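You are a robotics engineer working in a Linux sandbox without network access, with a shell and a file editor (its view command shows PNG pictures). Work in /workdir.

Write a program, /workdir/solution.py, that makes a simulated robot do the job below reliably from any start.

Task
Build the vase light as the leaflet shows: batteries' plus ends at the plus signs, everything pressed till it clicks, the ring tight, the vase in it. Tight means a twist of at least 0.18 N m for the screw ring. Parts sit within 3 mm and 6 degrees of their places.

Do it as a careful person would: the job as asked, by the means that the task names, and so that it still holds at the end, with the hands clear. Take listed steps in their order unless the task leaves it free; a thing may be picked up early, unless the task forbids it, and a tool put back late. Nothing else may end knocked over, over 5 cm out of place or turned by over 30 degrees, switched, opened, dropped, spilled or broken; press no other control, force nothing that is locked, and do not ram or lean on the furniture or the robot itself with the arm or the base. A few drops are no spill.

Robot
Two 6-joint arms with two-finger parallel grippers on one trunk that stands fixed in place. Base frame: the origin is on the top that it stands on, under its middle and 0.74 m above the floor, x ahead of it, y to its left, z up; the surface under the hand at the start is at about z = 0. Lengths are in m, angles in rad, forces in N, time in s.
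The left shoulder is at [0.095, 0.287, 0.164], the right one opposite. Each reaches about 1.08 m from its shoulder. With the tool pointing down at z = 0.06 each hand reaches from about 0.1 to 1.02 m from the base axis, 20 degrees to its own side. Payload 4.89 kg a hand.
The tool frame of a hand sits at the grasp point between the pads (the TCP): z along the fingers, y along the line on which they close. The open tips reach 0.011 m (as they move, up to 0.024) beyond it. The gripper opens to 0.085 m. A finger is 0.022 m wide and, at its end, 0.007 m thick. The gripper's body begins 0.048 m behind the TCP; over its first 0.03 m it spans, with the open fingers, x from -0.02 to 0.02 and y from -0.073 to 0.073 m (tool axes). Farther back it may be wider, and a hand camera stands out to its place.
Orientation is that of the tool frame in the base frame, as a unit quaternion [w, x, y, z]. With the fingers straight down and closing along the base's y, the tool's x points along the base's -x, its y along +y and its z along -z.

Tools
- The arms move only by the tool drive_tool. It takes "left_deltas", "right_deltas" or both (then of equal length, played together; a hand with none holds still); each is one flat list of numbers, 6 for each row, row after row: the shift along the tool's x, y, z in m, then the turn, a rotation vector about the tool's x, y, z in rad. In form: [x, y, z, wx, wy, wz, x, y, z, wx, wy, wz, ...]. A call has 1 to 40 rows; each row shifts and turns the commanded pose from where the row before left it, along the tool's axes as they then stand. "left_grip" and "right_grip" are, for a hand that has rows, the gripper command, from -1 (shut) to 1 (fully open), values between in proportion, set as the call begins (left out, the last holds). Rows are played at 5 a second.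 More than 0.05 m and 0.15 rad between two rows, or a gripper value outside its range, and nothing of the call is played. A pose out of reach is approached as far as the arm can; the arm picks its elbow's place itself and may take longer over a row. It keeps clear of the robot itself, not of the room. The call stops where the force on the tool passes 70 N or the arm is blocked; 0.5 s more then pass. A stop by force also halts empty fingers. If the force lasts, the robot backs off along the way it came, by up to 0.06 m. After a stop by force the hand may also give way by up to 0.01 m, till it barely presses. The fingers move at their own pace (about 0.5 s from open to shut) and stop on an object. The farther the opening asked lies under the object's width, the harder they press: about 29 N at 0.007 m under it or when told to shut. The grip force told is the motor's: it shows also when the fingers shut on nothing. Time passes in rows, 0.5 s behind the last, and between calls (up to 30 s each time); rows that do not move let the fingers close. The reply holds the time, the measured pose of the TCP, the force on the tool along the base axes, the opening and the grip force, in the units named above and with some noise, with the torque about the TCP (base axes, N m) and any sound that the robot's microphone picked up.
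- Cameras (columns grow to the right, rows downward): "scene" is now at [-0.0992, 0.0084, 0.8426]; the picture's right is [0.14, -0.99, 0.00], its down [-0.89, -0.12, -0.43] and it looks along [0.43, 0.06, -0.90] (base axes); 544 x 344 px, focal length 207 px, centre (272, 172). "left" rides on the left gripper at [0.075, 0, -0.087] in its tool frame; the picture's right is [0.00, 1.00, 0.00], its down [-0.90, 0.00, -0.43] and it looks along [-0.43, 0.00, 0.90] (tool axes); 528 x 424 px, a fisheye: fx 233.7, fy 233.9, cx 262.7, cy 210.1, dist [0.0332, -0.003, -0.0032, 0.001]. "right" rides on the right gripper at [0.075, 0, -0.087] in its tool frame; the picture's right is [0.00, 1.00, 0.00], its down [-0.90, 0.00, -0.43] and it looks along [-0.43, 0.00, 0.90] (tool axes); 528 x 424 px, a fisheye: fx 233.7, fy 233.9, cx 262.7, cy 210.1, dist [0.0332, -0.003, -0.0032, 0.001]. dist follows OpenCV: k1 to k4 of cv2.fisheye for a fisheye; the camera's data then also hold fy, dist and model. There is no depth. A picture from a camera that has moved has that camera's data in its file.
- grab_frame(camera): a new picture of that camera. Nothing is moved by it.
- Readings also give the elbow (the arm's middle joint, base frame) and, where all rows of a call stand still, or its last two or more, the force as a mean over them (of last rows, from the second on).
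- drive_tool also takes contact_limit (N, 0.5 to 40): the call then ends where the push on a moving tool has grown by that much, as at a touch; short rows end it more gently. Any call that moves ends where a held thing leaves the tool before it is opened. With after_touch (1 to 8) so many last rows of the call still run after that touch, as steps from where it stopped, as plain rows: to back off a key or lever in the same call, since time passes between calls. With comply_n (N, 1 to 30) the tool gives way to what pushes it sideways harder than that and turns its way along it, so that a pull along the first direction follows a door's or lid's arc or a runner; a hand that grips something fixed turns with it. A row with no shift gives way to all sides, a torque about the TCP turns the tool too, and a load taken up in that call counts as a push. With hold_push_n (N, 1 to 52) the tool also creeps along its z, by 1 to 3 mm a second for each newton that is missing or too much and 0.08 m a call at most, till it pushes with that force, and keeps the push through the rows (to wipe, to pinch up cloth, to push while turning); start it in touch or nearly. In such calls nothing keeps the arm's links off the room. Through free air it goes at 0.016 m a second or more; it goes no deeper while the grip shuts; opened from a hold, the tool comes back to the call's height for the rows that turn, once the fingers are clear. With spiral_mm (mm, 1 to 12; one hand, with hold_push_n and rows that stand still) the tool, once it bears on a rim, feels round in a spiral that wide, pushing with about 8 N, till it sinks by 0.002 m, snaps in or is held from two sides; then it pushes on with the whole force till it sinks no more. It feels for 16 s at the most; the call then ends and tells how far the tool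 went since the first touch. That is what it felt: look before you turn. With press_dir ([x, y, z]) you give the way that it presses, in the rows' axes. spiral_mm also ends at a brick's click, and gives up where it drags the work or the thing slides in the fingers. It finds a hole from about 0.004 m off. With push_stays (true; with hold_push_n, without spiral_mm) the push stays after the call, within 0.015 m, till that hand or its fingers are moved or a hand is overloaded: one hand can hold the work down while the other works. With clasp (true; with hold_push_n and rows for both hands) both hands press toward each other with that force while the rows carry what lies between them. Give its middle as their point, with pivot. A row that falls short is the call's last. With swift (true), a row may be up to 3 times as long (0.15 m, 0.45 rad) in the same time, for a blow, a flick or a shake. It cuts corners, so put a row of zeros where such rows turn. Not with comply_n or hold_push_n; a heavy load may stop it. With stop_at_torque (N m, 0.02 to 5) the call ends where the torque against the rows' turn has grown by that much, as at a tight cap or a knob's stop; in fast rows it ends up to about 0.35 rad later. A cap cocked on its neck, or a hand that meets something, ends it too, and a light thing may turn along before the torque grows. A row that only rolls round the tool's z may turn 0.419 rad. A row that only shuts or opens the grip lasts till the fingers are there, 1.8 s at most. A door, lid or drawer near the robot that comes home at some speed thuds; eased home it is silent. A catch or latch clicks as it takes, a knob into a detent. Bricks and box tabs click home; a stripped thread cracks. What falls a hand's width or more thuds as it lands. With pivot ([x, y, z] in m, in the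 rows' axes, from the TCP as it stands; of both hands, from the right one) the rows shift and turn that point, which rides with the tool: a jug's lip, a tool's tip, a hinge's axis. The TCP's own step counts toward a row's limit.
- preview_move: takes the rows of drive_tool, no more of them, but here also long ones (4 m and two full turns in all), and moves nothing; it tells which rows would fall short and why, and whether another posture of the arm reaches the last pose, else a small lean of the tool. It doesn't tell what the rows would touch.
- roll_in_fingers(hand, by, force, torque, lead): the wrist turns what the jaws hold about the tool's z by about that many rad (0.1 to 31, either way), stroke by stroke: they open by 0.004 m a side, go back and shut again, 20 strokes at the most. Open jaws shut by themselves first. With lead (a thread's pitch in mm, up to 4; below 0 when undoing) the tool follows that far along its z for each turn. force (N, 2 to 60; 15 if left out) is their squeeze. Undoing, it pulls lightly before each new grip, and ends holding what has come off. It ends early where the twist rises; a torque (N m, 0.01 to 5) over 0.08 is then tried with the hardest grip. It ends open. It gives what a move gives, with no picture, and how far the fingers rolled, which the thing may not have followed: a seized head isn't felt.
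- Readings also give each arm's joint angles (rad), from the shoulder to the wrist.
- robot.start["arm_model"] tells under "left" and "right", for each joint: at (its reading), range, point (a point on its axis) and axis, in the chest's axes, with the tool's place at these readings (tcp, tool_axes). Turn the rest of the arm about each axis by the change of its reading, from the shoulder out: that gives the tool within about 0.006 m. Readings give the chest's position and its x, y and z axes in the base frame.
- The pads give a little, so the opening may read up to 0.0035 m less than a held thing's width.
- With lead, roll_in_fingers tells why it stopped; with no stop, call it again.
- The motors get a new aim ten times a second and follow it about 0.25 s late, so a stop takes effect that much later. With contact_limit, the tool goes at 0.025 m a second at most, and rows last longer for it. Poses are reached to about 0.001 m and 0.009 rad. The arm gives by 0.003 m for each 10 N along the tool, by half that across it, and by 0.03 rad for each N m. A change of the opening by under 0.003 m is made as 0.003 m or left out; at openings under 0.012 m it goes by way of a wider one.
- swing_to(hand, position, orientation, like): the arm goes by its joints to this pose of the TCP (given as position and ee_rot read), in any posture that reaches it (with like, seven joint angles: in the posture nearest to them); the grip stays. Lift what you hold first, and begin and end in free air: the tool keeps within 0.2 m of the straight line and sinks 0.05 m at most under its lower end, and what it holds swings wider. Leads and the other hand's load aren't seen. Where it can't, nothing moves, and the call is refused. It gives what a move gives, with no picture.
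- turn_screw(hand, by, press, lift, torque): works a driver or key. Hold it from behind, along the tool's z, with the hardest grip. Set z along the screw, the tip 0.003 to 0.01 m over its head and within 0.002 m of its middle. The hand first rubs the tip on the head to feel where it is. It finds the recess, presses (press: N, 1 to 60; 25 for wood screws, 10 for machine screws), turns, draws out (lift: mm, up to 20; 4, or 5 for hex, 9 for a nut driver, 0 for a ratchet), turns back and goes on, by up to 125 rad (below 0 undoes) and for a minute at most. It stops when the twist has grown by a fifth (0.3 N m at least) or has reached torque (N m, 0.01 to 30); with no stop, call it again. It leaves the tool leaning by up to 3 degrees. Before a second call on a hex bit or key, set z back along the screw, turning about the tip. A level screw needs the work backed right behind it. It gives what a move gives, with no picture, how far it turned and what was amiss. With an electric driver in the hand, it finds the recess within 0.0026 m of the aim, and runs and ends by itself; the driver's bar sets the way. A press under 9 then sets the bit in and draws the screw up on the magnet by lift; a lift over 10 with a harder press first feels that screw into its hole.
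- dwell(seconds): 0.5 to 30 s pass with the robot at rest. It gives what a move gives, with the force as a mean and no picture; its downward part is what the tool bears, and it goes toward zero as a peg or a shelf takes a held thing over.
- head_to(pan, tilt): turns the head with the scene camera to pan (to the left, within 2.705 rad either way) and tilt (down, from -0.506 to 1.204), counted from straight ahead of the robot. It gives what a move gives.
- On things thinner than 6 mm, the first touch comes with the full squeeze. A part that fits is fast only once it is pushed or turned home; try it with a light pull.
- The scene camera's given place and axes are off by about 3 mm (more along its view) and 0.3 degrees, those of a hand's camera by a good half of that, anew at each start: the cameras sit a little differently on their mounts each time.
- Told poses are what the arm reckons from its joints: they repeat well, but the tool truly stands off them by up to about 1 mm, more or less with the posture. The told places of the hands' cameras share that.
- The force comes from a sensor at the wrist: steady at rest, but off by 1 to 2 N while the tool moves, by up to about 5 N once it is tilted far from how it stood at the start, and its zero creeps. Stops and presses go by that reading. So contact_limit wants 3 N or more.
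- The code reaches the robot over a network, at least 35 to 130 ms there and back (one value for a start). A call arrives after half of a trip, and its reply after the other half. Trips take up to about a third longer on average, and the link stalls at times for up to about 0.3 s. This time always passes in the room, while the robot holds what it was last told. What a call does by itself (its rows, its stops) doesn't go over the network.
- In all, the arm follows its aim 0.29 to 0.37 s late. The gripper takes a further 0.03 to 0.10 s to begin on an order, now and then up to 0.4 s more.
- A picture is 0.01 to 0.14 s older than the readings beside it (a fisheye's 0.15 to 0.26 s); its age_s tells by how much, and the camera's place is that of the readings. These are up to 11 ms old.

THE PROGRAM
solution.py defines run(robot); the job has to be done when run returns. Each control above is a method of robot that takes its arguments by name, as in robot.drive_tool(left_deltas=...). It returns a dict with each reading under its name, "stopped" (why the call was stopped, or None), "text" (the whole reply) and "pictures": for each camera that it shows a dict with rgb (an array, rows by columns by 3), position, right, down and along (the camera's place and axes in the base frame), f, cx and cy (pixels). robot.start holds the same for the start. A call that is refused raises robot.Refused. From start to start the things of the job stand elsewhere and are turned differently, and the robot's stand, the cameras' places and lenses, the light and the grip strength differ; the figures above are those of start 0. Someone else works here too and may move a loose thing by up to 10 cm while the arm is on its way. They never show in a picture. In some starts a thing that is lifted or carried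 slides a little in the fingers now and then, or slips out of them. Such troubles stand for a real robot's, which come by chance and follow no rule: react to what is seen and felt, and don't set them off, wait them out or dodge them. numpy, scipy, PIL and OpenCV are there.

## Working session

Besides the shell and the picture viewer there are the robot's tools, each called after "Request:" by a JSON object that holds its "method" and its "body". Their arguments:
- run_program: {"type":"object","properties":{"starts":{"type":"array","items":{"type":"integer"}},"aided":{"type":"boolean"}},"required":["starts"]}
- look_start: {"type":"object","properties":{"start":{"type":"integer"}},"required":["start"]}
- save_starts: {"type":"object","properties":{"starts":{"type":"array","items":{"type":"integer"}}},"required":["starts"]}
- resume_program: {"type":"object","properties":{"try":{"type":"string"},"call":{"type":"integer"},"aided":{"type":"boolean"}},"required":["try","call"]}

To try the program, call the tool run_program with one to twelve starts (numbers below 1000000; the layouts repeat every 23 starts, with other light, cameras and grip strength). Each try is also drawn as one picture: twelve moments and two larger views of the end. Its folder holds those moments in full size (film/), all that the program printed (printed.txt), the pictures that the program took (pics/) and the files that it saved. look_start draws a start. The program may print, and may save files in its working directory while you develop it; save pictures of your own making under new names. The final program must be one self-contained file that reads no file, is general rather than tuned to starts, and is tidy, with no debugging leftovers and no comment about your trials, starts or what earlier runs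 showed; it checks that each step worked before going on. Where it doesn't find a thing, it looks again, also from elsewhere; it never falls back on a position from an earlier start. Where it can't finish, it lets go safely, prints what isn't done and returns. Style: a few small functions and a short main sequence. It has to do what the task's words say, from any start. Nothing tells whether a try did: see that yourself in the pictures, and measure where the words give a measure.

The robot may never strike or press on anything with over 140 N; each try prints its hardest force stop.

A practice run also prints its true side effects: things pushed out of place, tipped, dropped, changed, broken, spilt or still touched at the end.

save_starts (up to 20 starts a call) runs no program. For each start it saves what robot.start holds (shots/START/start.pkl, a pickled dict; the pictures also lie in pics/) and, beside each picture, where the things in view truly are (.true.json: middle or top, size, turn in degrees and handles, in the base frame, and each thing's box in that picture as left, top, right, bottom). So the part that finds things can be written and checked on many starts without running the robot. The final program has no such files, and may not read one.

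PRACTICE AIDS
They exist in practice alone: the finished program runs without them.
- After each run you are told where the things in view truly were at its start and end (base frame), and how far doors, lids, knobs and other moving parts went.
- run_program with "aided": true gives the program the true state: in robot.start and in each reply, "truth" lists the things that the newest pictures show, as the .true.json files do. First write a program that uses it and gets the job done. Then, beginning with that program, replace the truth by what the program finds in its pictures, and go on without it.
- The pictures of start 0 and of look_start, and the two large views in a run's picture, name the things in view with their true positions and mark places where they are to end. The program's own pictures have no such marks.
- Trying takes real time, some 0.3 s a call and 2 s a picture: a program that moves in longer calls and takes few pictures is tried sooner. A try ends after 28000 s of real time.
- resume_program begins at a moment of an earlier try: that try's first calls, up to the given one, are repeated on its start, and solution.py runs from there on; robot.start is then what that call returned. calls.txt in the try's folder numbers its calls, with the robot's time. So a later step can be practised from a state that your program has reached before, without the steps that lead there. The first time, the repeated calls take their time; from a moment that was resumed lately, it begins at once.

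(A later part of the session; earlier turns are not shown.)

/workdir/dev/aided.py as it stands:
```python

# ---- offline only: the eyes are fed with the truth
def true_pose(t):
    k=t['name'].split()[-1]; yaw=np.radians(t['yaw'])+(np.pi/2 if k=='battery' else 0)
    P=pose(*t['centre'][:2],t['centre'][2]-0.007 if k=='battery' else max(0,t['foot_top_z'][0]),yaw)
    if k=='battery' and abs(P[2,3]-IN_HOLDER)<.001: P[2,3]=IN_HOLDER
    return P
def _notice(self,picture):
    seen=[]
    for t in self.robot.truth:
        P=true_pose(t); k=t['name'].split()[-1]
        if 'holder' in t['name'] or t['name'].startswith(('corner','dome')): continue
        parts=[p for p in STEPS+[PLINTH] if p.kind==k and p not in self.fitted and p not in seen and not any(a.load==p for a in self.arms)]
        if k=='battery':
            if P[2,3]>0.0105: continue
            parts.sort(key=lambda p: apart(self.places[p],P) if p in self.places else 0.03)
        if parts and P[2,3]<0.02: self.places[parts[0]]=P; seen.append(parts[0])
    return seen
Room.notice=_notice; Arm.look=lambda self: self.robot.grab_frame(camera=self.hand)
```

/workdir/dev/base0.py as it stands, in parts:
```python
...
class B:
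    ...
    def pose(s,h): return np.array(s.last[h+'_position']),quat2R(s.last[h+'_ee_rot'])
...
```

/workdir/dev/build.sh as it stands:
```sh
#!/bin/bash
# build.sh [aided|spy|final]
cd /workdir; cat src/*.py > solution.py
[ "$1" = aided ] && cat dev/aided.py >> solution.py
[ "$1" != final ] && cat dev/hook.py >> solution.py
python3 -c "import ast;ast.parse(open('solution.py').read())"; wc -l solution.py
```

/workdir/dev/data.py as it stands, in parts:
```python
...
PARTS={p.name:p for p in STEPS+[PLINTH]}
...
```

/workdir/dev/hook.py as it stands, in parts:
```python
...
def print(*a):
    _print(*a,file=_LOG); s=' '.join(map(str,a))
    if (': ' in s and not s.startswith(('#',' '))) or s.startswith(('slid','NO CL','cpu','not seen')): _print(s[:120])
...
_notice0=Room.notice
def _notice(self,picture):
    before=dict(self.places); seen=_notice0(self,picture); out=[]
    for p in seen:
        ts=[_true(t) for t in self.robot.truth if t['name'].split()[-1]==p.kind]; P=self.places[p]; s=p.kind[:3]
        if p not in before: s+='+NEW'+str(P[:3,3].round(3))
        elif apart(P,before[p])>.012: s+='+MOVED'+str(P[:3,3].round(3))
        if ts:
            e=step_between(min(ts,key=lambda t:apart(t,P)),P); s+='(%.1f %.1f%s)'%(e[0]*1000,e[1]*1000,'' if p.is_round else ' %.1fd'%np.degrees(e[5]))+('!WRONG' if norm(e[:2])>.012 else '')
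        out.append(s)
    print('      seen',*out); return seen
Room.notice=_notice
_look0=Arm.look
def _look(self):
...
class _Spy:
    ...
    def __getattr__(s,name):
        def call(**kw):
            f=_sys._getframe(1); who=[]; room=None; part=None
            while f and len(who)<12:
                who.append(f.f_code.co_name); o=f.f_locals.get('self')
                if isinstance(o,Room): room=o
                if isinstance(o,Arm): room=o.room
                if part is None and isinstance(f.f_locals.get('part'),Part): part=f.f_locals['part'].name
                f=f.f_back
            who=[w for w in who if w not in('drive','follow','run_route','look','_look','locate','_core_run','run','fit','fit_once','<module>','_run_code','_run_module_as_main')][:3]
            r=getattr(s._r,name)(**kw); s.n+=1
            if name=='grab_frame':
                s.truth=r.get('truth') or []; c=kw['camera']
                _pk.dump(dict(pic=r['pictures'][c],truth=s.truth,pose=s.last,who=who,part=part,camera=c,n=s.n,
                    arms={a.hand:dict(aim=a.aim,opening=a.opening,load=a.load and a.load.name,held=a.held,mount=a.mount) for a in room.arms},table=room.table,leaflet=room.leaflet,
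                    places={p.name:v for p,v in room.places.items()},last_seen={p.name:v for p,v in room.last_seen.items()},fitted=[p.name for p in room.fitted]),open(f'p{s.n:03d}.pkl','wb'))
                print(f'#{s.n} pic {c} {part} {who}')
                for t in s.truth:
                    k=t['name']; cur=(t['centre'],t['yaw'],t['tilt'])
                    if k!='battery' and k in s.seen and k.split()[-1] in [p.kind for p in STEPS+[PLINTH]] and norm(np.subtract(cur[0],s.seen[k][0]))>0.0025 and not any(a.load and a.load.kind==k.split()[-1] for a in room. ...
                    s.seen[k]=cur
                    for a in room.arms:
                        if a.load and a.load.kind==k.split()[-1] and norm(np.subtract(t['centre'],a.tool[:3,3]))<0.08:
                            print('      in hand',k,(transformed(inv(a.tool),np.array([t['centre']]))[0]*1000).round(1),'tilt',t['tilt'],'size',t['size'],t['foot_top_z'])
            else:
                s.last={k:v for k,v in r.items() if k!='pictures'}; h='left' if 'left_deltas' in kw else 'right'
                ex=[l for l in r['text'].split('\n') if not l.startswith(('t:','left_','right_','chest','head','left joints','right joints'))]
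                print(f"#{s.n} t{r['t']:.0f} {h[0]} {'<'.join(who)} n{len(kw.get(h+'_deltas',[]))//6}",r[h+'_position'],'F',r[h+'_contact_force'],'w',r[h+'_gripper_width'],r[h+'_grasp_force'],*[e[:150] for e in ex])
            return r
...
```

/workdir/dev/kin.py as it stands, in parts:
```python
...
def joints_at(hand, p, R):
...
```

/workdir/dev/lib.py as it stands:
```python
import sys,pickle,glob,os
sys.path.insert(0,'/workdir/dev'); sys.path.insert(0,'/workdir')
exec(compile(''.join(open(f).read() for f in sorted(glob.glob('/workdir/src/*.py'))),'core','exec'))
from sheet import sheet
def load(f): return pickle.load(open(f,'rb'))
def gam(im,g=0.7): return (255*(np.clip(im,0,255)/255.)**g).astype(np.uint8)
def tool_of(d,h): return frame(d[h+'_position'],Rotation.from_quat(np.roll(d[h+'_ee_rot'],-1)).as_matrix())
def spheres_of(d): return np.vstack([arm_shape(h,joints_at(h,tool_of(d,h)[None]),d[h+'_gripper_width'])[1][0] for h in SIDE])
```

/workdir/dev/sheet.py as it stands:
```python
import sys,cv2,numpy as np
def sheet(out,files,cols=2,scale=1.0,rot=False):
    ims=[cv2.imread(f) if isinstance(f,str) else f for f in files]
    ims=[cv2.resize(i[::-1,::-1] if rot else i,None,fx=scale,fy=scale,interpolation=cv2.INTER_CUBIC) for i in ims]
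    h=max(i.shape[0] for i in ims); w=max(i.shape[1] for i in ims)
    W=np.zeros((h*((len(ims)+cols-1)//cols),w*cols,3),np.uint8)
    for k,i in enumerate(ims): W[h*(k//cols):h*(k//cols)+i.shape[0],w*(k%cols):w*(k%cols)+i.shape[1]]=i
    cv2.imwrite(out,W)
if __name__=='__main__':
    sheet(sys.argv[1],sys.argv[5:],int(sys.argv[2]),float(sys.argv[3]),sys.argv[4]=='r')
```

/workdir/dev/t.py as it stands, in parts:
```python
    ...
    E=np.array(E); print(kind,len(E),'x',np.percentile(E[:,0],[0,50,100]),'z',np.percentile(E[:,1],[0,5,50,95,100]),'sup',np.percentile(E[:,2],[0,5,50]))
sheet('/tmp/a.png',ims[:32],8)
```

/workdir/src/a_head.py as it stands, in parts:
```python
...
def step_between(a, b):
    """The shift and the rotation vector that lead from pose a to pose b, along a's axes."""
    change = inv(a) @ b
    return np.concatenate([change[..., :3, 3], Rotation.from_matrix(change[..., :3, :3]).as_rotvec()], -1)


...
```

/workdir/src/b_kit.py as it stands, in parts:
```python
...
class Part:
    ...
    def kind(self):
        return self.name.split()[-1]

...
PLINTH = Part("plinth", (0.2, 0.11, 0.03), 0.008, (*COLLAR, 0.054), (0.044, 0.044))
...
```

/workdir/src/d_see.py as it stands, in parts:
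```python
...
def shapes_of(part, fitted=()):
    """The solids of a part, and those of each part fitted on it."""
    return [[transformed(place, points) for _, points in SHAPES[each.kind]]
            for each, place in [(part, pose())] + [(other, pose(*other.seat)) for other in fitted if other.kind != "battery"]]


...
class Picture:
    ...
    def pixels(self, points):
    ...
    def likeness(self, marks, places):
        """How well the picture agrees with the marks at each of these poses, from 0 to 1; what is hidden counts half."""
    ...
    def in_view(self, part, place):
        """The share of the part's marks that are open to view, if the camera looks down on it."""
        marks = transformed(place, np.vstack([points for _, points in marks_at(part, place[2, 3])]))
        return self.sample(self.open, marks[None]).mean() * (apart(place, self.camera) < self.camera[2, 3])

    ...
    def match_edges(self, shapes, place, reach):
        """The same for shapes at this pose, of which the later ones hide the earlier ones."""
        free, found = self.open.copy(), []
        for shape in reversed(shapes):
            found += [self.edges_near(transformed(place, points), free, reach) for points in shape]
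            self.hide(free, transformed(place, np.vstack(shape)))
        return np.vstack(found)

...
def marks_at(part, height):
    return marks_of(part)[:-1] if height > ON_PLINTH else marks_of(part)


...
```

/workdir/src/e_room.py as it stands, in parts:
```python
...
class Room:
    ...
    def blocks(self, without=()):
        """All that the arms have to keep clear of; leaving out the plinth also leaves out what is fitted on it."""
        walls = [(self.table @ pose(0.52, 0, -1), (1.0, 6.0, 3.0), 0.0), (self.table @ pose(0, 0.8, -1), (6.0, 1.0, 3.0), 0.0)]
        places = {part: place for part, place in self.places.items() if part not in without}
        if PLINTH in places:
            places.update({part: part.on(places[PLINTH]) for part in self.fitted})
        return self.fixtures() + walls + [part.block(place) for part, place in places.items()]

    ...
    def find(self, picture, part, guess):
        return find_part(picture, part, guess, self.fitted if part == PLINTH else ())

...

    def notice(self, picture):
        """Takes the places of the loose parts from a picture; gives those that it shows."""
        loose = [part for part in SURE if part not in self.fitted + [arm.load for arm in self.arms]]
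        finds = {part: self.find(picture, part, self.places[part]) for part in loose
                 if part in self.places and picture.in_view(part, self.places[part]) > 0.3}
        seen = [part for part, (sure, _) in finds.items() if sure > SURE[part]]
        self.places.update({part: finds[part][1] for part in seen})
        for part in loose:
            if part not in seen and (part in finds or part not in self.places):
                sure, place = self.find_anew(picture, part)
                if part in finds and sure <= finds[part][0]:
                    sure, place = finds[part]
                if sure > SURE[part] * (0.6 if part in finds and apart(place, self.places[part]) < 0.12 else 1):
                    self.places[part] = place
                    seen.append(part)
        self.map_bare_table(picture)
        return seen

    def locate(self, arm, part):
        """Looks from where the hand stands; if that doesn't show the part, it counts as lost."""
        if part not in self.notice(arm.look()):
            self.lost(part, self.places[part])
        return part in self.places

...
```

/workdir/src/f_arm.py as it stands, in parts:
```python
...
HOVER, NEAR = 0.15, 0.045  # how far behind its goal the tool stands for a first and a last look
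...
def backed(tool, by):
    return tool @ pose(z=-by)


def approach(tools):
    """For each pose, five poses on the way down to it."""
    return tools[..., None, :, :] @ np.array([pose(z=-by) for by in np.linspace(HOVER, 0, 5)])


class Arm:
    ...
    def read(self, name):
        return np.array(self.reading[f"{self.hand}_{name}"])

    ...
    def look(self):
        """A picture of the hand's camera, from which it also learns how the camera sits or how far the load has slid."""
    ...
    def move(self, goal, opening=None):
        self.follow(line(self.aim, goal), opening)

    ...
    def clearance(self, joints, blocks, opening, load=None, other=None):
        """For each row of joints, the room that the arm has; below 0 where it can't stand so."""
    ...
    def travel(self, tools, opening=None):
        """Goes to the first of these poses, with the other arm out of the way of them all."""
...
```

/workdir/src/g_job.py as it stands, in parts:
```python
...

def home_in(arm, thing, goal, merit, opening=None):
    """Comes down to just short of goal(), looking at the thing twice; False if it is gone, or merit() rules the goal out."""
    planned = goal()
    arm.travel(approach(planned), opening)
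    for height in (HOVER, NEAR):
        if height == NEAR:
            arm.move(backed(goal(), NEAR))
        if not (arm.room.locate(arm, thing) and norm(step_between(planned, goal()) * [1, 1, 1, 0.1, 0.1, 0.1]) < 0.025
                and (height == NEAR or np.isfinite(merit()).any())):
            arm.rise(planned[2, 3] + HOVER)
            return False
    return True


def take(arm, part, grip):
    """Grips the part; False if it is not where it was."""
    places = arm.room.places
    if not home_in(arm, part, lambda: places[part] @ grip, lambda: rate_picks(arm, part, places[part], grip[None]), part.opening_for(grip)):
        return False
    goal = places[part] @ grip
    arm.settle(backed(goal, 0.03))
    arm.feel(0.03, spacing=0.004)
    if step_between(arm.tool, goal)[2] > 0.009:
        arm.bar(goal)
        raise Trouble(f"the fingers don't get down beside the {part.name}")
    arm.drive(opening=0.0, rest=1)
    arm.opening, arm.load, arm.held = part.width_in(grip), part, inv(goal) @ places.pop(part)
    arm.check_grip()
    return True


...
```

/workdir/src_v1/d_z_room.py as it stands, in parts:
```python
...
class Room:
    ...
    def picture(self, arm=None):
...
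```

```bash
cd /workdir; grep -E "seen|touch|pressed|slid|pic " runs/021_start230/log.txt | cut -c1-150 | paste -sd' ' | sed 's/#\([0-9]*\) pic/\n#\1/g; s/  */ /g; s/\[.home_in., //' | cut -c1-230; grep -E "seen|touch|pressed|slid|pic |:" runs/021_start234/log.txt | grep -v "^#[0-9]* t" | cut -c1-150 | paste -sd' ' | sed 's/#\([0-9]*\) pic/\n#\1/g; s/  */ /g' | sed -n 14,30p | cut -c1-230
```

```text
#3 scene None ['survey'] 
#5 left None ['look_at', 'survey'] seen pli+NEW[0.19 0.054 0. ](2.5 -2.7 0.2d) cov+NEW[0.321 0.3 0. ](2.2 -0.3 180.0d) bat+NEW[0.437 0.302 0.008](0.7 1.2 0.5d) bat+NEW[0.44 
#7 right None ['look_at', 'survey'] seen pli(0.4 0.3 -0.4d) puc(-0.3 1.1) cap(1.4 -1.2) vas+NEW[ 0.367 -0.208 0. ](1.3 -0.2) rin+NEW[ 0.185 -0.121 0. ](0.6 -0.6) kno(-0.5 0.3 
#9 left first battery 'take', 'fetch'] seen cov(1.6 -0.6 179.7d) bat(0.4 0.3 0.4d) bat(0.8 0.8 0.7d) 
#11 left first battery ['home_in', 'take', 'fetch'] seen cov(1.5 -0.6 179.7d) bat(0.5 -0.0 0.6d) bat(0.0 0.4 1.2d) 
#17 left plinth ['home_in', 'over_seat', 'seat'] slid by 2.1 seen pli(0.4 0.1 0.1d) vas(1.7 6.3) rin(0.3 0.0) cap(0.4 -0.6) 
#19 left plinth ['home_in', 'over_seat', 'seat'] seen pli(0.3 -0.3 -0.0d) rin(0.7 0.0) cap(0.4 -0.4) first battery touch [ 0.1 -0.2 0.9] True first battery pressed [-0.1 -0.5 -2.7] True 
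#29 left second battery ['home_in', 'take', 'fetch'] seen cov(2.1 -0.4 179.8d) bat(0.9 1.4 0.8d) 
#31 left second battery ['home_in', 'take', 'fetch'] seen cov(1.9 -0.2 179.6d) bat(0.5 1.2 0.6d) 
#38 left plinth ['home_in', 'over_seat', 'seat'] slid by 3.3 seen pli(0.0 -0.1 0.1d) rin(0.1 -0.3) cap(0.7 -1.0) kno(-0.7 0.1) 
#40 left plinth ['home_in', 'over_seat', 'seat'] seen pli(-0.4 -0.2 0.0d) rin(0.9 -0.4) cap(0.9 -0.6) second battery touch [ 0. -0.2 0.1] True second battery pressed [ 0. -0.2 -4.2] True 
#51 left battery cover ['home_in', 'take', 'fetch'] seen cov(0.7 -0.3 179.8d) 
#53 left battery cover ['home_in', 'take', 'fetch'] seen cov(0.8 -0.2 179.8d) 
#60 left plinth ['home_in', 'over_seat', 'seat'] seen pli(-0.6 -0.2 -0.2d) 
#62 left plinth ['home_in', 'over_seat', 'seat'] seen pli(-0.4 -0.2 0.0d) battery cover touch [ 0. -0.1 2.1] True battery cover pressed [-0.3 0. 0.9] True 
#72 left lamp puck ['home_in', 'take', 'fetch'] seen vas(0.8 1.9) rin(-0.1 2.6) puc(-0.3 -1.0) cap(-0.7 0.8) 
#74 left lamp puck ['home_in', 'take', 'fetch'] seen cap(-1.3 0.3) puc+MOVED[ 0.424 -0.018 0. ](-30.8 4.5)!WRONG 
#77 left lamp puck ['home_in', 'take', 'fetch'] seen pli(-0.0 -1.6 0.4d) rin(-0.3 1.9) cap(-0.1 0.1) puc+MOVED[0.426 0.013 0. ](0.1 -0.2) 
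#79 left lamp puck ['home_in', 'take', 'fetch'] seen pli(0.1 -1.4 0.3d) rin(-0.6 2.2) puc(0.2 -0.1) cap(-0.2 0.1) 
#81 left lamp puck ['home_in', 'take', 'fetch'] seen puc(0.6 -0.3) 
#87 left plinth ['home_in', 'over_seat', 'seat'] seen pli(-0.3 -0.5 0.1d) kno(-1.2 1.2) 
#89 left plinth ['home_in', 'over_seat', 'seat'] seen pli(-0.3 -0.2 0.0d) kno(-1.0 1.2) lamp puck touch [ 0.3 -0.1 7. ] True lamp puck pressed [-0. 0. 0.7] True 
#98 left diffuser cap ['home_in', 'take', 'fetch'] seen pli(-0.6 -0.2 0.3d) vas(1.1 0.4) rin(0.9 0.8) cap(0.6 0.5) 
#100 left diffuser cap ['home_in', 'take', 'fetch'] seen rin(0.2 0.6) cap(0.4 -0.0) 
#108 left plinth ['home_in', 'over_seat', 'seat'] seen pli(-0.1 -0.3 0.0d) kno(-0.7 1.2) 
#110 left plinth ['home_in', 'over_seat', 'seat'] seen pli(-0.0 -0.1 -0.1d) kno(-0.9 1.0) diffuser cap touch [-0.1 0.2 0.3] True 
#119 left screw ring ['home_in', 'take', 'fetch'] seen pli(-0.8 -0.2 0.2d) rin(1.0 0.3) 
#121 left screw ring ['home_in', 'take', 'fetch'] seen pli(-0.4 0.0 0.4d) rin(0.7 0.4) 
#129 left plinth ['home_in', 'over_seat', 'seat'] seen pli(1.1 -0.3 -0.0d) 
#131 left plinth ['home_in', 'over_seat', 'seat'] slid by 3.2 seen pli(0.8 -0.3 -0.1d) screw ring touch [-0.5 -0.1 0.7] True 
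#157 right dimmer knob ['home_in', 'take', 'fetch'] seen pli(0.7 1.4 0.2d) kno(0.4 -0.3) 
#159 right dimmer knob ['home_in', 'take', 'fetch'] seen kno(0.1 -0.3) 
#165 right plinth ['home_in', 'over_seat', 'seat'] seen pli(0.1 0.8 0.2d) 
#167 right plinth ['home_in', 'over_seat', 'seat'] seen pli(0.6 0.4 0.5d) dimmer knob touch [-0.4 -0.2 1.3] True dimmer knob pressed [-0.2 -0.7 0.1] True 
#176 right vase ['home_in', 'take', 'fetch'] seen vas(-1.2 -1.4) 
#178 right vase ['home_in', 'take', 'fetch'] seen vas(-0.2 -0.7) 
#186 right plinth ['home_in', 'over_seat', 'seat'] seen pli(0.2 0.6 -0.7d) 
#188 right plinth ['home_in', 'over_seat', 'seat'] seen pli(0.3 0.8 -0.5d) vase touch [ 0. -0. -0.2] True
#51 left battery cover ['home_in', 'take', 'fetch'] seen kno(-0.4 -0.9) 
#55 left battery cover ['look_at', 'search', 'fetch'] seen 
#57 left battery cover ['look_at', 'search', 'fetch'] seen 
#59 left battery cover ['look_at', 'search', 'fetch'] seen 
#62 right battery cover ['look_at', 'search', 'fetch'] seen puc(0.4 0.4) kno(0.3 -0.7) cov+NEW[0.204 0.359 0. ](0.4 0.2 -0.0d) 
#65 right battery cover ['home_in', 'take', 'fetch'] seen cov(-0.2 0.3 0.2d) kno(-0.5 -0.8) 
#67 right battery cover ['home_in', 'take', 'fetch'] seen cov(-0.4 0.3 0.1d) kno(-0.5 -0.9) 
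#80 right battery cover ['home_in', 'take', 'fetch'] seen cov(-0.3 -0.4 0.4d) 
#82 right battery cover ['home_in', 'take', 'fetch'] seen cov(-0.6 -0.4 0.3d) 
#90 right plinth ['home_in', 'over_seat', 'seat'] seen rin(-1.0 0.3) puc(0.4 -0.2) 
#92 right plinth ['look_at', 'search', 'over_seat'] seen rin(-1.6 1.1) puc(0.1 0.4) pli+NEW[ 0.247 -0.095 0. ](0.2 0.1 0.5d) 
#94 right plinth ['home_in', 'over_seat', 'seat'] seen rin(-1.1 0.3) puc(0.1 0.2) 
#96 right plinth ['look_at', 'search', 'over_seat'] seen vas(2.1 -1.9) rin(-0.4 0.7) puc(-0.1 0.1) pli+NEW[ 0.247 -0.095 0. ](0.2 0.2 0.3d) 
#98 right plinth ['home_in', 'over_seat', 'seat'] seen rin(-1.1 0.2) puc(-0.1 -0.2) 
#100 right plinth ['look_at', 'search', 'over_seat'] seen rin(-1.9 1.1) puc(-0.1 0.4) pli+NEW[ 0.248 -0.095 0. ](0.6 0.3 0.4d) 
#102 right plinth ['home_in', 'over_seat', 'seat'] seen rin(-0.7 0.7) puc(0.3 0.2) battery cover: the right hand can't get over the place of the battery cover 
#104 right plinth ['look_at', 'search', 'over_seat'] seen rin(-1.9 0.9) puc(0.0 0.2) pli+NEW[ 0.247 -0.095 0. ](0.3 0.4 0.5d) 
```

```bash
cd /workdir; cat > dev/pv.py <<'EOF'
# pv.py run n... : pictures with the open mask, known places and what find gives
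from data import *
import lib
def rebuild(d):
    room=Room(None); room.table,room.leaflet=d['table'],d['leaflet']; room.places={PARTS[k]:v for k,v in d['places'].items()}; room.fitted=[PARTS[k] for k in d['fitted']]
    room.last_seen={PARTS[k]:v for k,v in d.get('last_seen',{}).items()}
    class R:
        def grab_frame(s,camera): return dict(pictures={camera:d['pic']})
    for h,a in d['arms'].items():
        arm=Arm.__new__(Arm); arm.__dict__.update(a); arm.robot,arm.hand,arm.room,arm.reading=R(),h,room,d['pose']; arm.load=PARTS.get(a['load']); arm.mount_support=9; arm.told_mount=a['mount']; room.arms.append(arm)
    arm=[a for a in room.arms if a.hand==d['camera']][0]
    return room,arm
if __name__=='__main__':
    ims=[]
    for a in sys.argv[1:]:
        if not a.isdigit(): run_=glob.glob(f'/workdir/runs/*{a}')[-1]; continue
        d=load(f'{run_}/p{int(a):03d}.pkl'); room,arm=rebuild(d); P=arm.look(); im=gam(P.shot['rgb'])[:,:,::-1].copy()
        cv2.drawContours(im,cv2.findContours(np.uint8(P.open),cv2.RETR_LIST,cv2.CHAIN_APPROX_SIMPLE)[0],-1,(255,128,0),1); txt=[]
        for p,pl in list(room.places.items()):
            v=P.in_view(p,pl)
            if v>.05:
                s,f=room.find(P,p,pl); txt.append(f'{p.kind[:3]} v{v:.2f} s{s:.2f} l{P.likeness(marks_at(p,f[2,3]),f[None])[0]:.2f}')
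                for r in P.match_edges(shapes_of(p,room.fitted if p==PLINTH else ()),f,2): cv2.circle(im,tuple(np.int32(P.pixels(r[None,:3])[0].round())),1,(0,0,255) if r[7]>2 else (255,0,255),-1)
        print(a,txt,[p.kind for p in room.notice(P)]); cv2.putText(im,a,(5,20),0,.6,(0,255,255),2); ims.append(im)
    sheet('/tmp/a.png',ims,min(3,len(ims)))
EOF
grep -n "pic \|cap:" runs/021_start232/log.txt | grep "cap" | head -8; grep "pic " runs/021_start234/log.txt | grep -A3 "screw ring" | head -8
```

```text
300:#190 pic left diffuser cap ['home_in', 'take', 'fetch']
305:#193 pic left diffuser cap ['home_in', 'take', 'fetch']
309:#196 pic left diffuser cap ['home_in', 'take', 'fetch']
317:#203 pic left diffuser cap ['look_at', 'search', 'fetch']
321:#206 pic left diffuser cap ['home_in', 'take', 'fetch']
324:#208 pic left diffuser cap ['home_in', 'take', 'fetch']
328:#211 pic left diffuser cap ['look_at', 'search', 'fetch']
332:#214 pic left diffuser cap ['home_in', 'take', 'fetch']
#227 pic right screw ring ['home_in', 'take', 'fetch']
#229 pic right screw ring ['home_in', 'take', 'fetch']
#237 pic right plinth ['home_in', 'over_seat', 'seat']
#239 pic right plinth ['home_in', 'over_seat', 'seat']
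#242 pic right plinth ['look_at', 'search', 'over_seat']
--
#298 pic right screw ring ['home_in', 'take', 'fetch']
#300 pic right screw ring ['home_in', 'take', 'fetch']
```

```bash
cd /workdir; python3 dev/pv.py 021_start234 51 90 237 239 021_start232 196 208; sed -n 296,326p runs/021_start232/log.txt | cut -c1-170
```

```text
51 ['kno v0.85 s0.77 l0.80'] ['knob']
90 ['puc v1.00 s0.96 l0.96', 'pli v0.28 s0.61 l0.76', 'rin v1.00 s0.91 l0.92'] ['ring', 'puck']
237 ['vas v1.00 s0.73 l0.77', 'pli v0.28 s0.72 l0.73'] ['vase']
239 ['pli v0.23 s0.81 l0.83'] []
196 ['rin v0.40 s0.64 l0.73'] ['ring']
208 ['rin v0.39 s0.63 l0.73'] ['ring']
#186 t291 r stand_aside<travel<home_in n12 [0.46, 0.0166, 0.3653] F [-1.6, -0.5, 0.5] w 0.0444 0.1
#187 t294 r stand_aside<travel<home_in n8 [0.5974, -0.1742, 0.3653] F [-1.3, -0.5, 1.4] w 0.0444 0.0
#188 t304 l travel<home_in<take n40 [0.5308, 0.1559, 0.4139] F [0.5, -0.1, 0.2] w 0.0592 0.0
#189 t308 l travel<home_in<take n19 [0.2053, -0.3213, 0.1666] F [-0.2, -0.6, 0.8] w 0.0592 0.0
#190 pic left diffuser cap ['home_in', 'take', 'fetch']
      moved lamp puck ([0.124, -0.099, 0.087], -47.0, 1) -> ([0.124, -0.102, 0.041], -47.0, 0)
      seen rin(1.2 0.2) cap(-0.4 0.3)
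#191 t310 l move<rise<home_in n3 [0.2054, -0.3212, 0.1756] F [-0.4, -0.3, 0.3] w 0.0592 0.0
#192 t316 l travel<home_in<take n5 [0.2327, -0.3232, 0.1565] F [-1.3, -0.8, 1.0] w 0.0592 0.2
#193 pic left diffuser cap ['home_in', 'take', 'fetch']
      seen rin(1.5 -0.3) cap(-0.6 0.8)
#194 t318 l move<home_in<take n5 [0.1895, -0.3486, 0.064] F [-0.6, -0.3, 1.0] w 0.0592 0.1
#195 t320 l move<home_in<take n3 [0.1865, -0.3485, 0.0639] F [-0.6, -0.8, 0.9] w 0.0592 0.0
#196 pic left diffuser cap ['home_in', 'take', 'fetch']
      seen rin(1.7 -0.2)
#197 t321 l move<rise<home_in n5 [0.1866, -0.3484, 0.1741] F [-0.7, -0.8, 0.8] w 0.0592 0.1
#198 t332 l stand_aside<travel<look_at n25 [0.637, 0.2859, 0.366] F [0.2, -0.1, -0.3] w 0.0592 0.1
#199 t341 r stand_aside<travel<look_at n40 [-0.3886, -0.8022, 0.3674] F [-0.4, -0.7, 0.4] w 0.0444 0.2
#200 t343 r stand_aside<travel<look_at n4 [-0.4389, -0.735, 0.3672] F [-0.8, -0.7, 0.1] w 0.0444 0.0
#201 t344 r stand_aside<travel<look_at n3 [-0.4369, -0.7393, 0.3659] F [-0.9, -1.0, 0.6] w 0.0444 0.1
#202 t349 l travel<look_at<search n22 [0.1213, -0.3131, 0.3] F [0.8, 0.3, -0.3] w 0.0853 0.0
#203 pic left diffuser cap ['look_at', 'search', 'fetch']
      seen pli(0.2 0.9 -0.3d) vas(-0.5 1.7) rin(1.6 0.2) cap+NEW[ 0.161 -0.364  0.   ](-0.9 0.5)
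#204 t351 r stand_aside<travel<home_in n3 [-0.4372, -0.7392, 0.3659] F [-1.3, -1.1, 0.4] w 0.0444 0.2
#205 t353 l travel<home_in<take n8 [0.2303, -0.3238, 0.156] F [-0.7, -0.8, 1.2] w 0.0592 0.1
#206 pic left diffuser cap ['home_in', 'take', 'fetch']
      seen rin(1.2 -0.2) cap(-0.5 0.7)
#207 t355 l move<home_in<take n5 [0.1866, -0.3491, 0.0633] F [-0.4, 0.0, 1.0] w 0.0592 0.1
#208 pic left diffuser cap ['home_in', 'take', 'fetch']
      seen rin(1.3 0.1)
#209 t357 l move<rise<home_in n5 [0.1867, -0.3488, 0.1742] F [-0.9, -0.8, -0.4] w 0.0592 0.0
```

View /tmp/a.png

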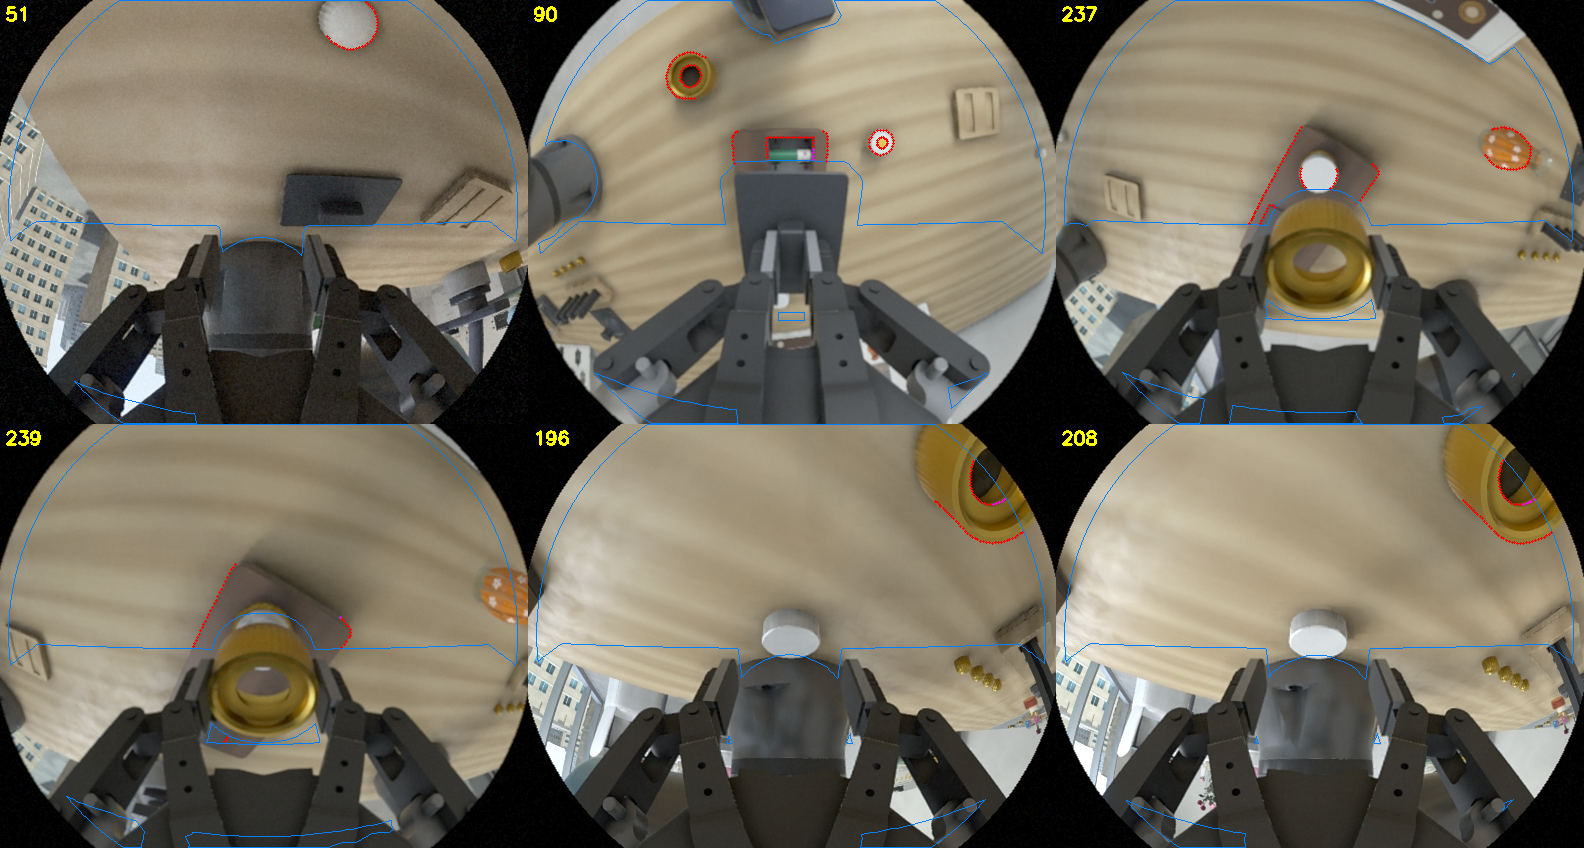

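```bash
cd /workdir; python3 - <<'EOF'
s=open('src/e_room.py').read()
s=s.replace('''    def notice(self, picture):''','''    def notice(self, picture, wanted=None):''')
s=s.replace('''if part in self.places and picture.in_view(part, self.places[part]) > 0.3}''','''if part == wanted or part in self.places and picture.in_view(part, self.places[part]) > 0.5}''')
s=s.replace("self.notice(arm.look()):","self.notice(arm.look(), part):")
open('src/e_room.py','w').write(s)
s=open('src/g_job.py').read()
a=s.index('def home_in'); b=s.index('def take(')
s=s[:a]+'''def lookouts(arm, goal, opening):
    """Two poses, in the goal's frame, to look at it from: where there is room, with the camera nearly over it."""
    for height in (HOVER, NEAR):
        offsets = np.array([pose(-aside, 0, -height) for aside in (0.04, 0.02, 0)])
        room = arm.clearance(joints_at(arm.hand, goal @ offsets), arm.room.blocks(), opening, arm.load)
        yield offsets[np.argmax(room >= min(0.008, room[-1] - 0.001))]


def home_in(arm, thing, goal, merit, opening=None):
    """Comes down to just short of goal(), looking at the thing twice; False if it is gone, or merit() rules the goal out."""
    planned = goal()
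    high, low = lookouts(arm, planned, opening or arm.opening)

    def is_there():
        return arm.room.locate(arm, thing) and norm(step_between(planned, goal()) * [1, 1, 1, 0.1, 0.1, 0.1]) < 0.025

    arm.travel([planned @ high, planned @ low, *approach(planned)], opening)
    if is_there() and np.isfinite(merit()).any():
        arm.move(goal() @ low)
        if is_there():
            arm.move(backed(goal(), NEAR))
            return True
        arm.move(planned @ high)
    return False


'''+s[b:]
open('src/g_job.py','w').write(s)
s=open('dev/hook.py').read()
s=s.replace("def _notice(self,picture):","def _notice(self,picture,wanted=None):").replace("_notice0(self,picture)","_notice0(self,picture,wanted)")
s=s.replace("    print('      seen',*out); return seen","    print('      seen',*out)\n    if wanted and wanted not in seen: print('not seen',wanted.name)\n    return seen")
open('dev/hook.py','w').write(s)
s=open('dev/aided.py').read()
s=s.replace("def _notice(self,picture):","def _notice(self,picture,wanted=None):")
open('dev/aided.py','w').write(s)
EOF
cat > dev/sum.sh <<'EOF'
#!/bin/bash
# sum.sh run : per start, the touches and what was amiss
for d in /workdir/runs/$1_*; do echo -n "${d##*/}: "; grep -E "touch \[|pressed \[|fingertips|slid by|WRONG|MOVED|^not seen|^[a-zA-Z ]*: " $d/log.txt | python3 -c "
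import sys,re
o=[]
for l in sys.stdin:
    l=l.strip(); m=re.match(r'(.*) (touch|pressed) \[(.*)\] (\w+)',l)
    if m: o.append((m[1].split()[-1][:3]+':' if m[2]=='touch' else '>')+m[3].split()[-1]+('' if m[4]=='True' else '!'))
    elif l.startswith('seen'): o+=[re.sub(r'\[.*?\]','',x) for x in re.findall(r'\w+(?:\+\w+\[.*?\])?(?:\(.*?\))?(?:!WRONG)?',l) if 'WRONG' in x or 'MOVED' in x]
    else: o.append('<'+l.replace('slid by ','s')[:70]+'>')
print(' '.join(o).replace(' >','>')[:${2:-600}])"; done
EOF
bash dev/build.sh spy
```

```text
1335 solution.py
```

Request:
{"method": "run_program", "body": {"starts": [232,234,231,233,235,236], "aided": true}}

```text
start 232: the program ran to its end; ended at 159 s after 103 calls; force stops 0; side effects: vl cell holder is still touched; picture: runs/022_start232/film.png
truly, at the start (base frame, m): walnut plinth middle [0.179, -0.071, 0.021], turned -161.0 degrees; diffuser cap middle [0.162, -0.364, 0.008], turned 15.0 degrees; orange bud vase middle [0.355, -0.116, 0.058], turned -180.0 degrees; battery middle [0.214, 0.216, 0.015], turned -82.0 degrees; battery middle [0.22, 0.172, 0.015], turned -82.0 degrees; battery cover middle [0.326, 0.136, 0.01], turned 167.0 degrees; lamp puck middle [0.33, -0.3, 0.012], turned -126.0 degrees; screw ring middle [0.314, -0.369, 0.016], turned -177.0 degrees; leaflet middle [0.559, -0.285, 0.133], turned -78.0 degrees; cell holder middle [0.217, 0.195, 0.006], turned -82.0 degrees
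truly, at the end (base frame, m): walnut plinth middle [0.179, -0.071, 0.021], turned -161.0 degrees; orange bud vase middle [0.355, -0.116, 0.058], turned -180.0 degrees; battery middle [0.16, 0.212, 0.007], turned 26.0 degrees; battery middle [0.247, -0.061, 0.019], turned -161.0 degrees; battery cover middle [0.326, 0.136, 0.01], turned 167.0 degrees; lamp puck middle [0.33, -0.3, 0.012], turned -126.0 degrees; dimmer knob middle [0.078, 0.289, 0.009], turned 45.0 degrees; cell holder middle [0.217, 0.195, 0.006], turned -82.0 degrees
second battery: the second battery is not in the fingers
second battery: the second battery is not in the fingers
second battery: the second battery is not in the fingers
second battery: the right hand did not arrive
second battery: the second battery is not in the fingers
second battery: the second battery is not in the fingers
second battery: the right hand did not arrive
second battery: the fingers don't get down beside the second battery
Not done: the second battery is not in its place
cpu 7.8

start 234: the program ran to its end; ended at 395 s after 221 calls; force stops 0; side effects: none; picture: runs/022_start234/film.png
truly, at the start (base frame, m): walnut plinth middle [0.248, -0.095, 0.021], turned -21.0 degrees; diffuser cap middle [0.414, -0.172, 0.008], turned 26.0 degrees; orange bud vase middle [0.393, -0.352, 0.058], turned 9.0 degrees; battery middle [0.217, 0.249, 0.015], turned -97.0 degrees; battery middle [0.212, 0.205, 0.015], turned -97.0 degrees; lamp puck middle [0.211, 0.053, 0.012], turned -147.0 degrees; screw ring middle [0.05, -0.129, 0.016], turned -169.0 degrees; dimmer knob middle [0.325, 0.402, 0.009], turned -62.0 degrees; leaflet middle [0.634, -0.122, 0.133], turned -99.0 degrees
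truly, at the end (base frame, m): walnut plinth middle [0.248, -0.095, 0.021], turned -22.0 degrees; diffuser cap middle [0.31, -0.107, 0.05], turned 49.0 degrees; orange bud vase middle [0.31, -0.107, 0.118], turned 33.0 degrees; battery cover middle [0.204, -0.065, 0.037], turned 158.0 degrees; screw ring middle [0.31, -0.106, 0.052], turned 23.0 degrees; dimmer knob middle [0.246, -0.133, 0.039], turned -129.0 degrees; leaflet middle [0.634, -0.122, 0.133], turned -99.0 degrees
cpu 14.0

start 231: the program ran to its end; ended at 375 s after 218 calls; force stops 0; side effects: none; picture: runs/022_start231/film.png
truly, at the start (base frame, m): walnut plinth middle [0.231, -0.169, 0.021], turned -40.0 degrees; diffuser cap middle [0.407, -0.24, 0.008], turned -170.0 degrees; orange bud vase middle [0.471, -0.402, 0.058], turned -171.0 degrees; battery middle [0.047, 0.104, 0.015], turned -54.0 degrees; battery middle [0.073, 0.069, 0.015], turned -54.0 degrees; battery cover middle [0.044, -0.232, 0.01], turned -5.0 degrees; lamp puck middle [0.379, -0.161, 0.012], turned -82.0 degrees; screw ring middle [0.277, -0.471, 0.016], turned -165.0 degrees; dimmer knob middle [0.189, 0.034, 0.009], turned 0.0 degrees; leaflet middle [0.505, 0.012, 0.133], turned -37.0 degrees; corner post middle [0.601, -0.552, 0.054], turned -45.0 degrees; corner post middle [0.636, -0.587, 0.054], turned -45.0 degrees; dome nut middle [0.543, -0.602, 0.009], turned -45.0 degrees; corner post middle [0.672, -0.622, 0.054], turned -45.0 degrees; dome nut middle [0.582, -0.641, 0.009], turned -45.0 degrees; post holder middle [0.654, -0.605, 0.012], turned -45.0 degrees
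truly, at the end (base frame, m): walnut plinth middle [0.229, -0.169, 0.021], turned -40.0 degrees; diffuser cap middle [0.285, -0.2, 0.05], turned -179.0 degrees; orange bud vase middle [0.284, -0.199, 0.118], turned -135.0 degrees; battery cover middle [0.197, -0.127, 0.037], turned -40.0 degrees; screw ring middle [0.285, -0.2, 0.052], turned 10.0 degrees; dimmer knob middle [0.215, -0.204, 0.039], turned -70.0 degrees; leaflet middle [0.505, 0.012, 0.133], turned -37.0 degrees; cell holder middle [0.059, 0.088, 0.006], turned -54.0 degrees
cpu 10.0

start 233: the program ran to its end; ended at 365 s after 221 calls; force stops 0; side effects: none; picture: runs/022_start233/film.png
truly, at the start (base frame, m): walnut plinth middle [0.5, 0.378, 0.021], turned 144.0 degrees; diffuser cap middle [0.405, 0.142, 0.008], turned 142.0 degrees; orange bud vase middle [0.213, 0.16, 0.058], turned 147.0 degrees; battery middle [0.581, 0.548, 0.015], turned -116.0 degrees; battery middle [0.562, 0.508, 0.015], turned -116.0 degrees; battery cover middle [0.32, 0.469, 0.01], turned 126.0 degrees; lamp puck middle [0.313, 0.256, 0.012], turned 126.0 degrees; screw ring middle [0.116, 0.076, 0.016], turned 75.0 degrees; dimmer knob middle [0.404, 0.559, 0.009], turned -18.0 degrees; leaflet middle [0.484, -0.04, 0.133], turned -146.0 degrees; cell holder middle [0.572, 0.529, 0.006], turned -116.0 degrees
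truly, at the end (base frame, m): walnut plinth middle [0.499, 0.378, 0.021], turned 143.0 degrees; diffuser cap middle [0.442, 0.405, 0.049], turned 135.0 degrees; orange bud vase middle [0.441, 0.406, 0.118], turned -174.0 degrees; battery cover middle [0.533, 0.337, 0.037], turned 143.0 degrees; screw ring middle [0.442, 0.405, 0.052], turned -31.0 degrees; dimmer knob middle [0.511, 0.414, 0.039], turned -40.0 degrees; cell holder middle [0.572, 0.529, 0.006], turned -116.0 degrees; leaflet middle [0.484, -0.04, 0.133], turned -146.0 degrees; corner post middle [-0.057, -0.106, 0.054], turned -135.0 degrees; corner post middle [-0.092, -0.141, 0.054], turned -135.0 degrees
cpu 11.5

start 235: the program ran to its end; ended at 413 s after 251 calls; force stops 0; side effects: none; picture: runs/022_start235/film.png
truly, at the start (base frame, m): walnut plinth middle [0.325, 0.311, 0.021], turned -51.0 degrees; diffuser cap middle [0.316, 0.124, 0.008], turned 101.0 degrees; orange bud vase middle [0.207, -0.108, 0.058], turned 54.0 degrees; battery middle [0.429, 0.559, 0.015], turned -110.0 degrees; battery middle [0.414, 0.517, 0.015], turned -110.0 degrees; battery cover middle [0.242, 0.606, 0.01], turned -4.0 degrees; lamp puck middle [0.114, 0.215, 0.012], turned 172.0 degrees; screw ring middle [0.128, 0.014, 0.016], turned -178.0 degrees; dimmer knob middle [0.277, 0.493, 0.009], turned -161.0 degrees; leaflet middle [0.612, 0.182, 0.133], turned -77.0 degrees; cell holder middle [0.422, 0.539, 0.006], turned -110.0 degrees; corner post middle [0.285, -0.265, 0.054], turned -90.0 degrees
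truly, at the end (base frame, m): walnut plinth middle [0.337, 0.296, 0.021], turned -60.0 degrees; diffuser cap middle [0.378, 0.249, 0.05], turned 101.0 degrees; orange bud vase middle [0.378, 0.249, 0.118], turned 174.0 degrees; battery cover middle [0.321, 0.347, 0.037], turned -60.0 degrees; screw ring middle [0.379, 0.248, 0.052], turned -143.0 degrees; dimmer knob middle [0.312, 0.267, 0.039], turned 83.0 degrees; pink pane middle [0.305, -0.871, 0.053], turned -90.0 degrees; leaflet middle [0.612, 0.182, 0.133], turned -77.0 degrees; blue pane middle [0.395, -0.871, 0.053], turned -90.0 degrees; pane holder middle [0.35, -0.925, 0.015], turned -90.0 degrees; candle cup middle [0.225, -0.85, 0.013], turned -90.0 degrees; leaflet middle [0.604, -0.89, 0.133], turned -90.0 degrees; cell holder middle [0.422, 0.539, 0.006], turned -110.0 degrees; lantern base middle [0.315, -0.71, 0.061], turned -90.0 degrees
cpu 13.4

start 236: the program ran to its end; ended at 591 s after 323 calls; force stops 0; side effects: none; picture: runs/022_start236/film.png
truly, at the start (base frame, m): walnut plinth middle [0.23, 0.377, 0.021], turned -138.0 degrees; diffuser cap middle [0.058, 0.299, 0.008], turned 121.0 degrees; orange bud vase middle [0.212, 0.018, 0.058], turned -68.0 degrees; battery middle [0.308, 0.66, 0.015], turned -75.0 degrees; battery middle [0.319, 0.617, 0.015], turned -75.0 degrees; battery cover middle [0.112, 0.628, 0.01], turned 14.0 degrees; lamp puck middle [0.244, 0.195, 0.012], turned -107.0 degrees; screw ring middle [0.086, 0.145, 0.016], turned 63.0 degrees; dimmer knob middle [0.171, 0.772, 0.009], turned -83.0 degrees; lantern roof middle [0.41, -0.27, 0.028], turned -90.0 degrees; corner post middle [0.285, -0.265, 0.054], turned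 -90.0 degrees; corner post middle [0.285, -0.315, 0.054], turned -90.0 degrees; corner post middle [0.285, -0.215, 0.054], turned -90.0 degrees; cell holder middle [0.313, 0.64, 0.006], turned -75.0 degrees; corner post middle [0.285, -0.165, 0.054], turned -90.0 degrees
truly, at the end (base frame, m): walnut plinth middle [0.303, 0.368, 0.021], turned -144.0 degrees; orange bud vase middle [0.26, 0.322, 0.118], turned 81.0 degrees; battery cover middle [0.352, 0.389, 0.037], turned -144.0 degrees; screw ring middle [0.259, 0.323, 0.052], turned 42.0 degrees; dimmer knob middle [0.272, 0.391, 0.039], turned -118.0 degrees; leaflet middle [0.621, 0.272, 0.133], turned -83.0 degrees; cell holder middle [0.313, 0.64, 0.006], turned -75.0 degrees
second battery fingertips:  0.8 True
vase: the vase does not go in
vase: the vase does not go in
cpu 41.6
```

```bash
cd /workdir; bash dev/sum.sh 022
```

```text
022_start231: bat:16.6>-3.7 bat:3.9>-1. cov:1.3>0.1 puc:9.6>-0.3 cap:-0.2 rin:4.3 kno:0.9>-3. vas:-0.4
022_start232: bat:4.1>-0.1 <second battery: the second battery is not in the fingers> <second battery: the second battery is not in the fingers> <second battery: the second battery is not in the fingers> <second battery: the right hand did not arrive> <second battery: the second battery is not in the fingers> <second battery: the second battery is not in the fingers> <second battery: the right hand did not arrive> <second battery: the fingers don't get down beside the second battery> <Not done: the second battery is not in its place>
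022_start233: bat:4.2>-0.2 bat:3.5>-0.7 cov:1.2>0. puc+MOVED(2.4 0.3) puc:7.7>0.5 cap:-0.3 rin:4.4 kno:7.3>-0.6 vas:0.2
022_start234: bat:4.3>-0.3 bat:4.8>0.5 cov:1.6>0.1 puc:7.7>0.8 cap:-0.3 rin+MOVED(-2.5 -21.2)!WRONG rin+MOVED(0.1 -0.9) rin:5. kno:0.9>-0.6 vas:-1.5
022_start235: bat:3.1>-3.9 bat:4.6>-2.9 cov:1.3>-0.2 puc:6.7>-0.9 cap:1.5 rin:4.5 kno:1.2>-3.4 vas:-0.5
022_start236: bat:5.2>0.8 bat:4.4>4.4! <second battery fingertips:  0.8 True> cov:3.3>1. puc:9.7>-0.3 cap:0.8 rin:4.5 kno:2.4>0.9 vas:8.1>7.9! <vase: the vase does not go in> vas:8.2>8.! <vase: the vase does not go in> vas+MOVED(0.0 0.5) vas:1.1
```

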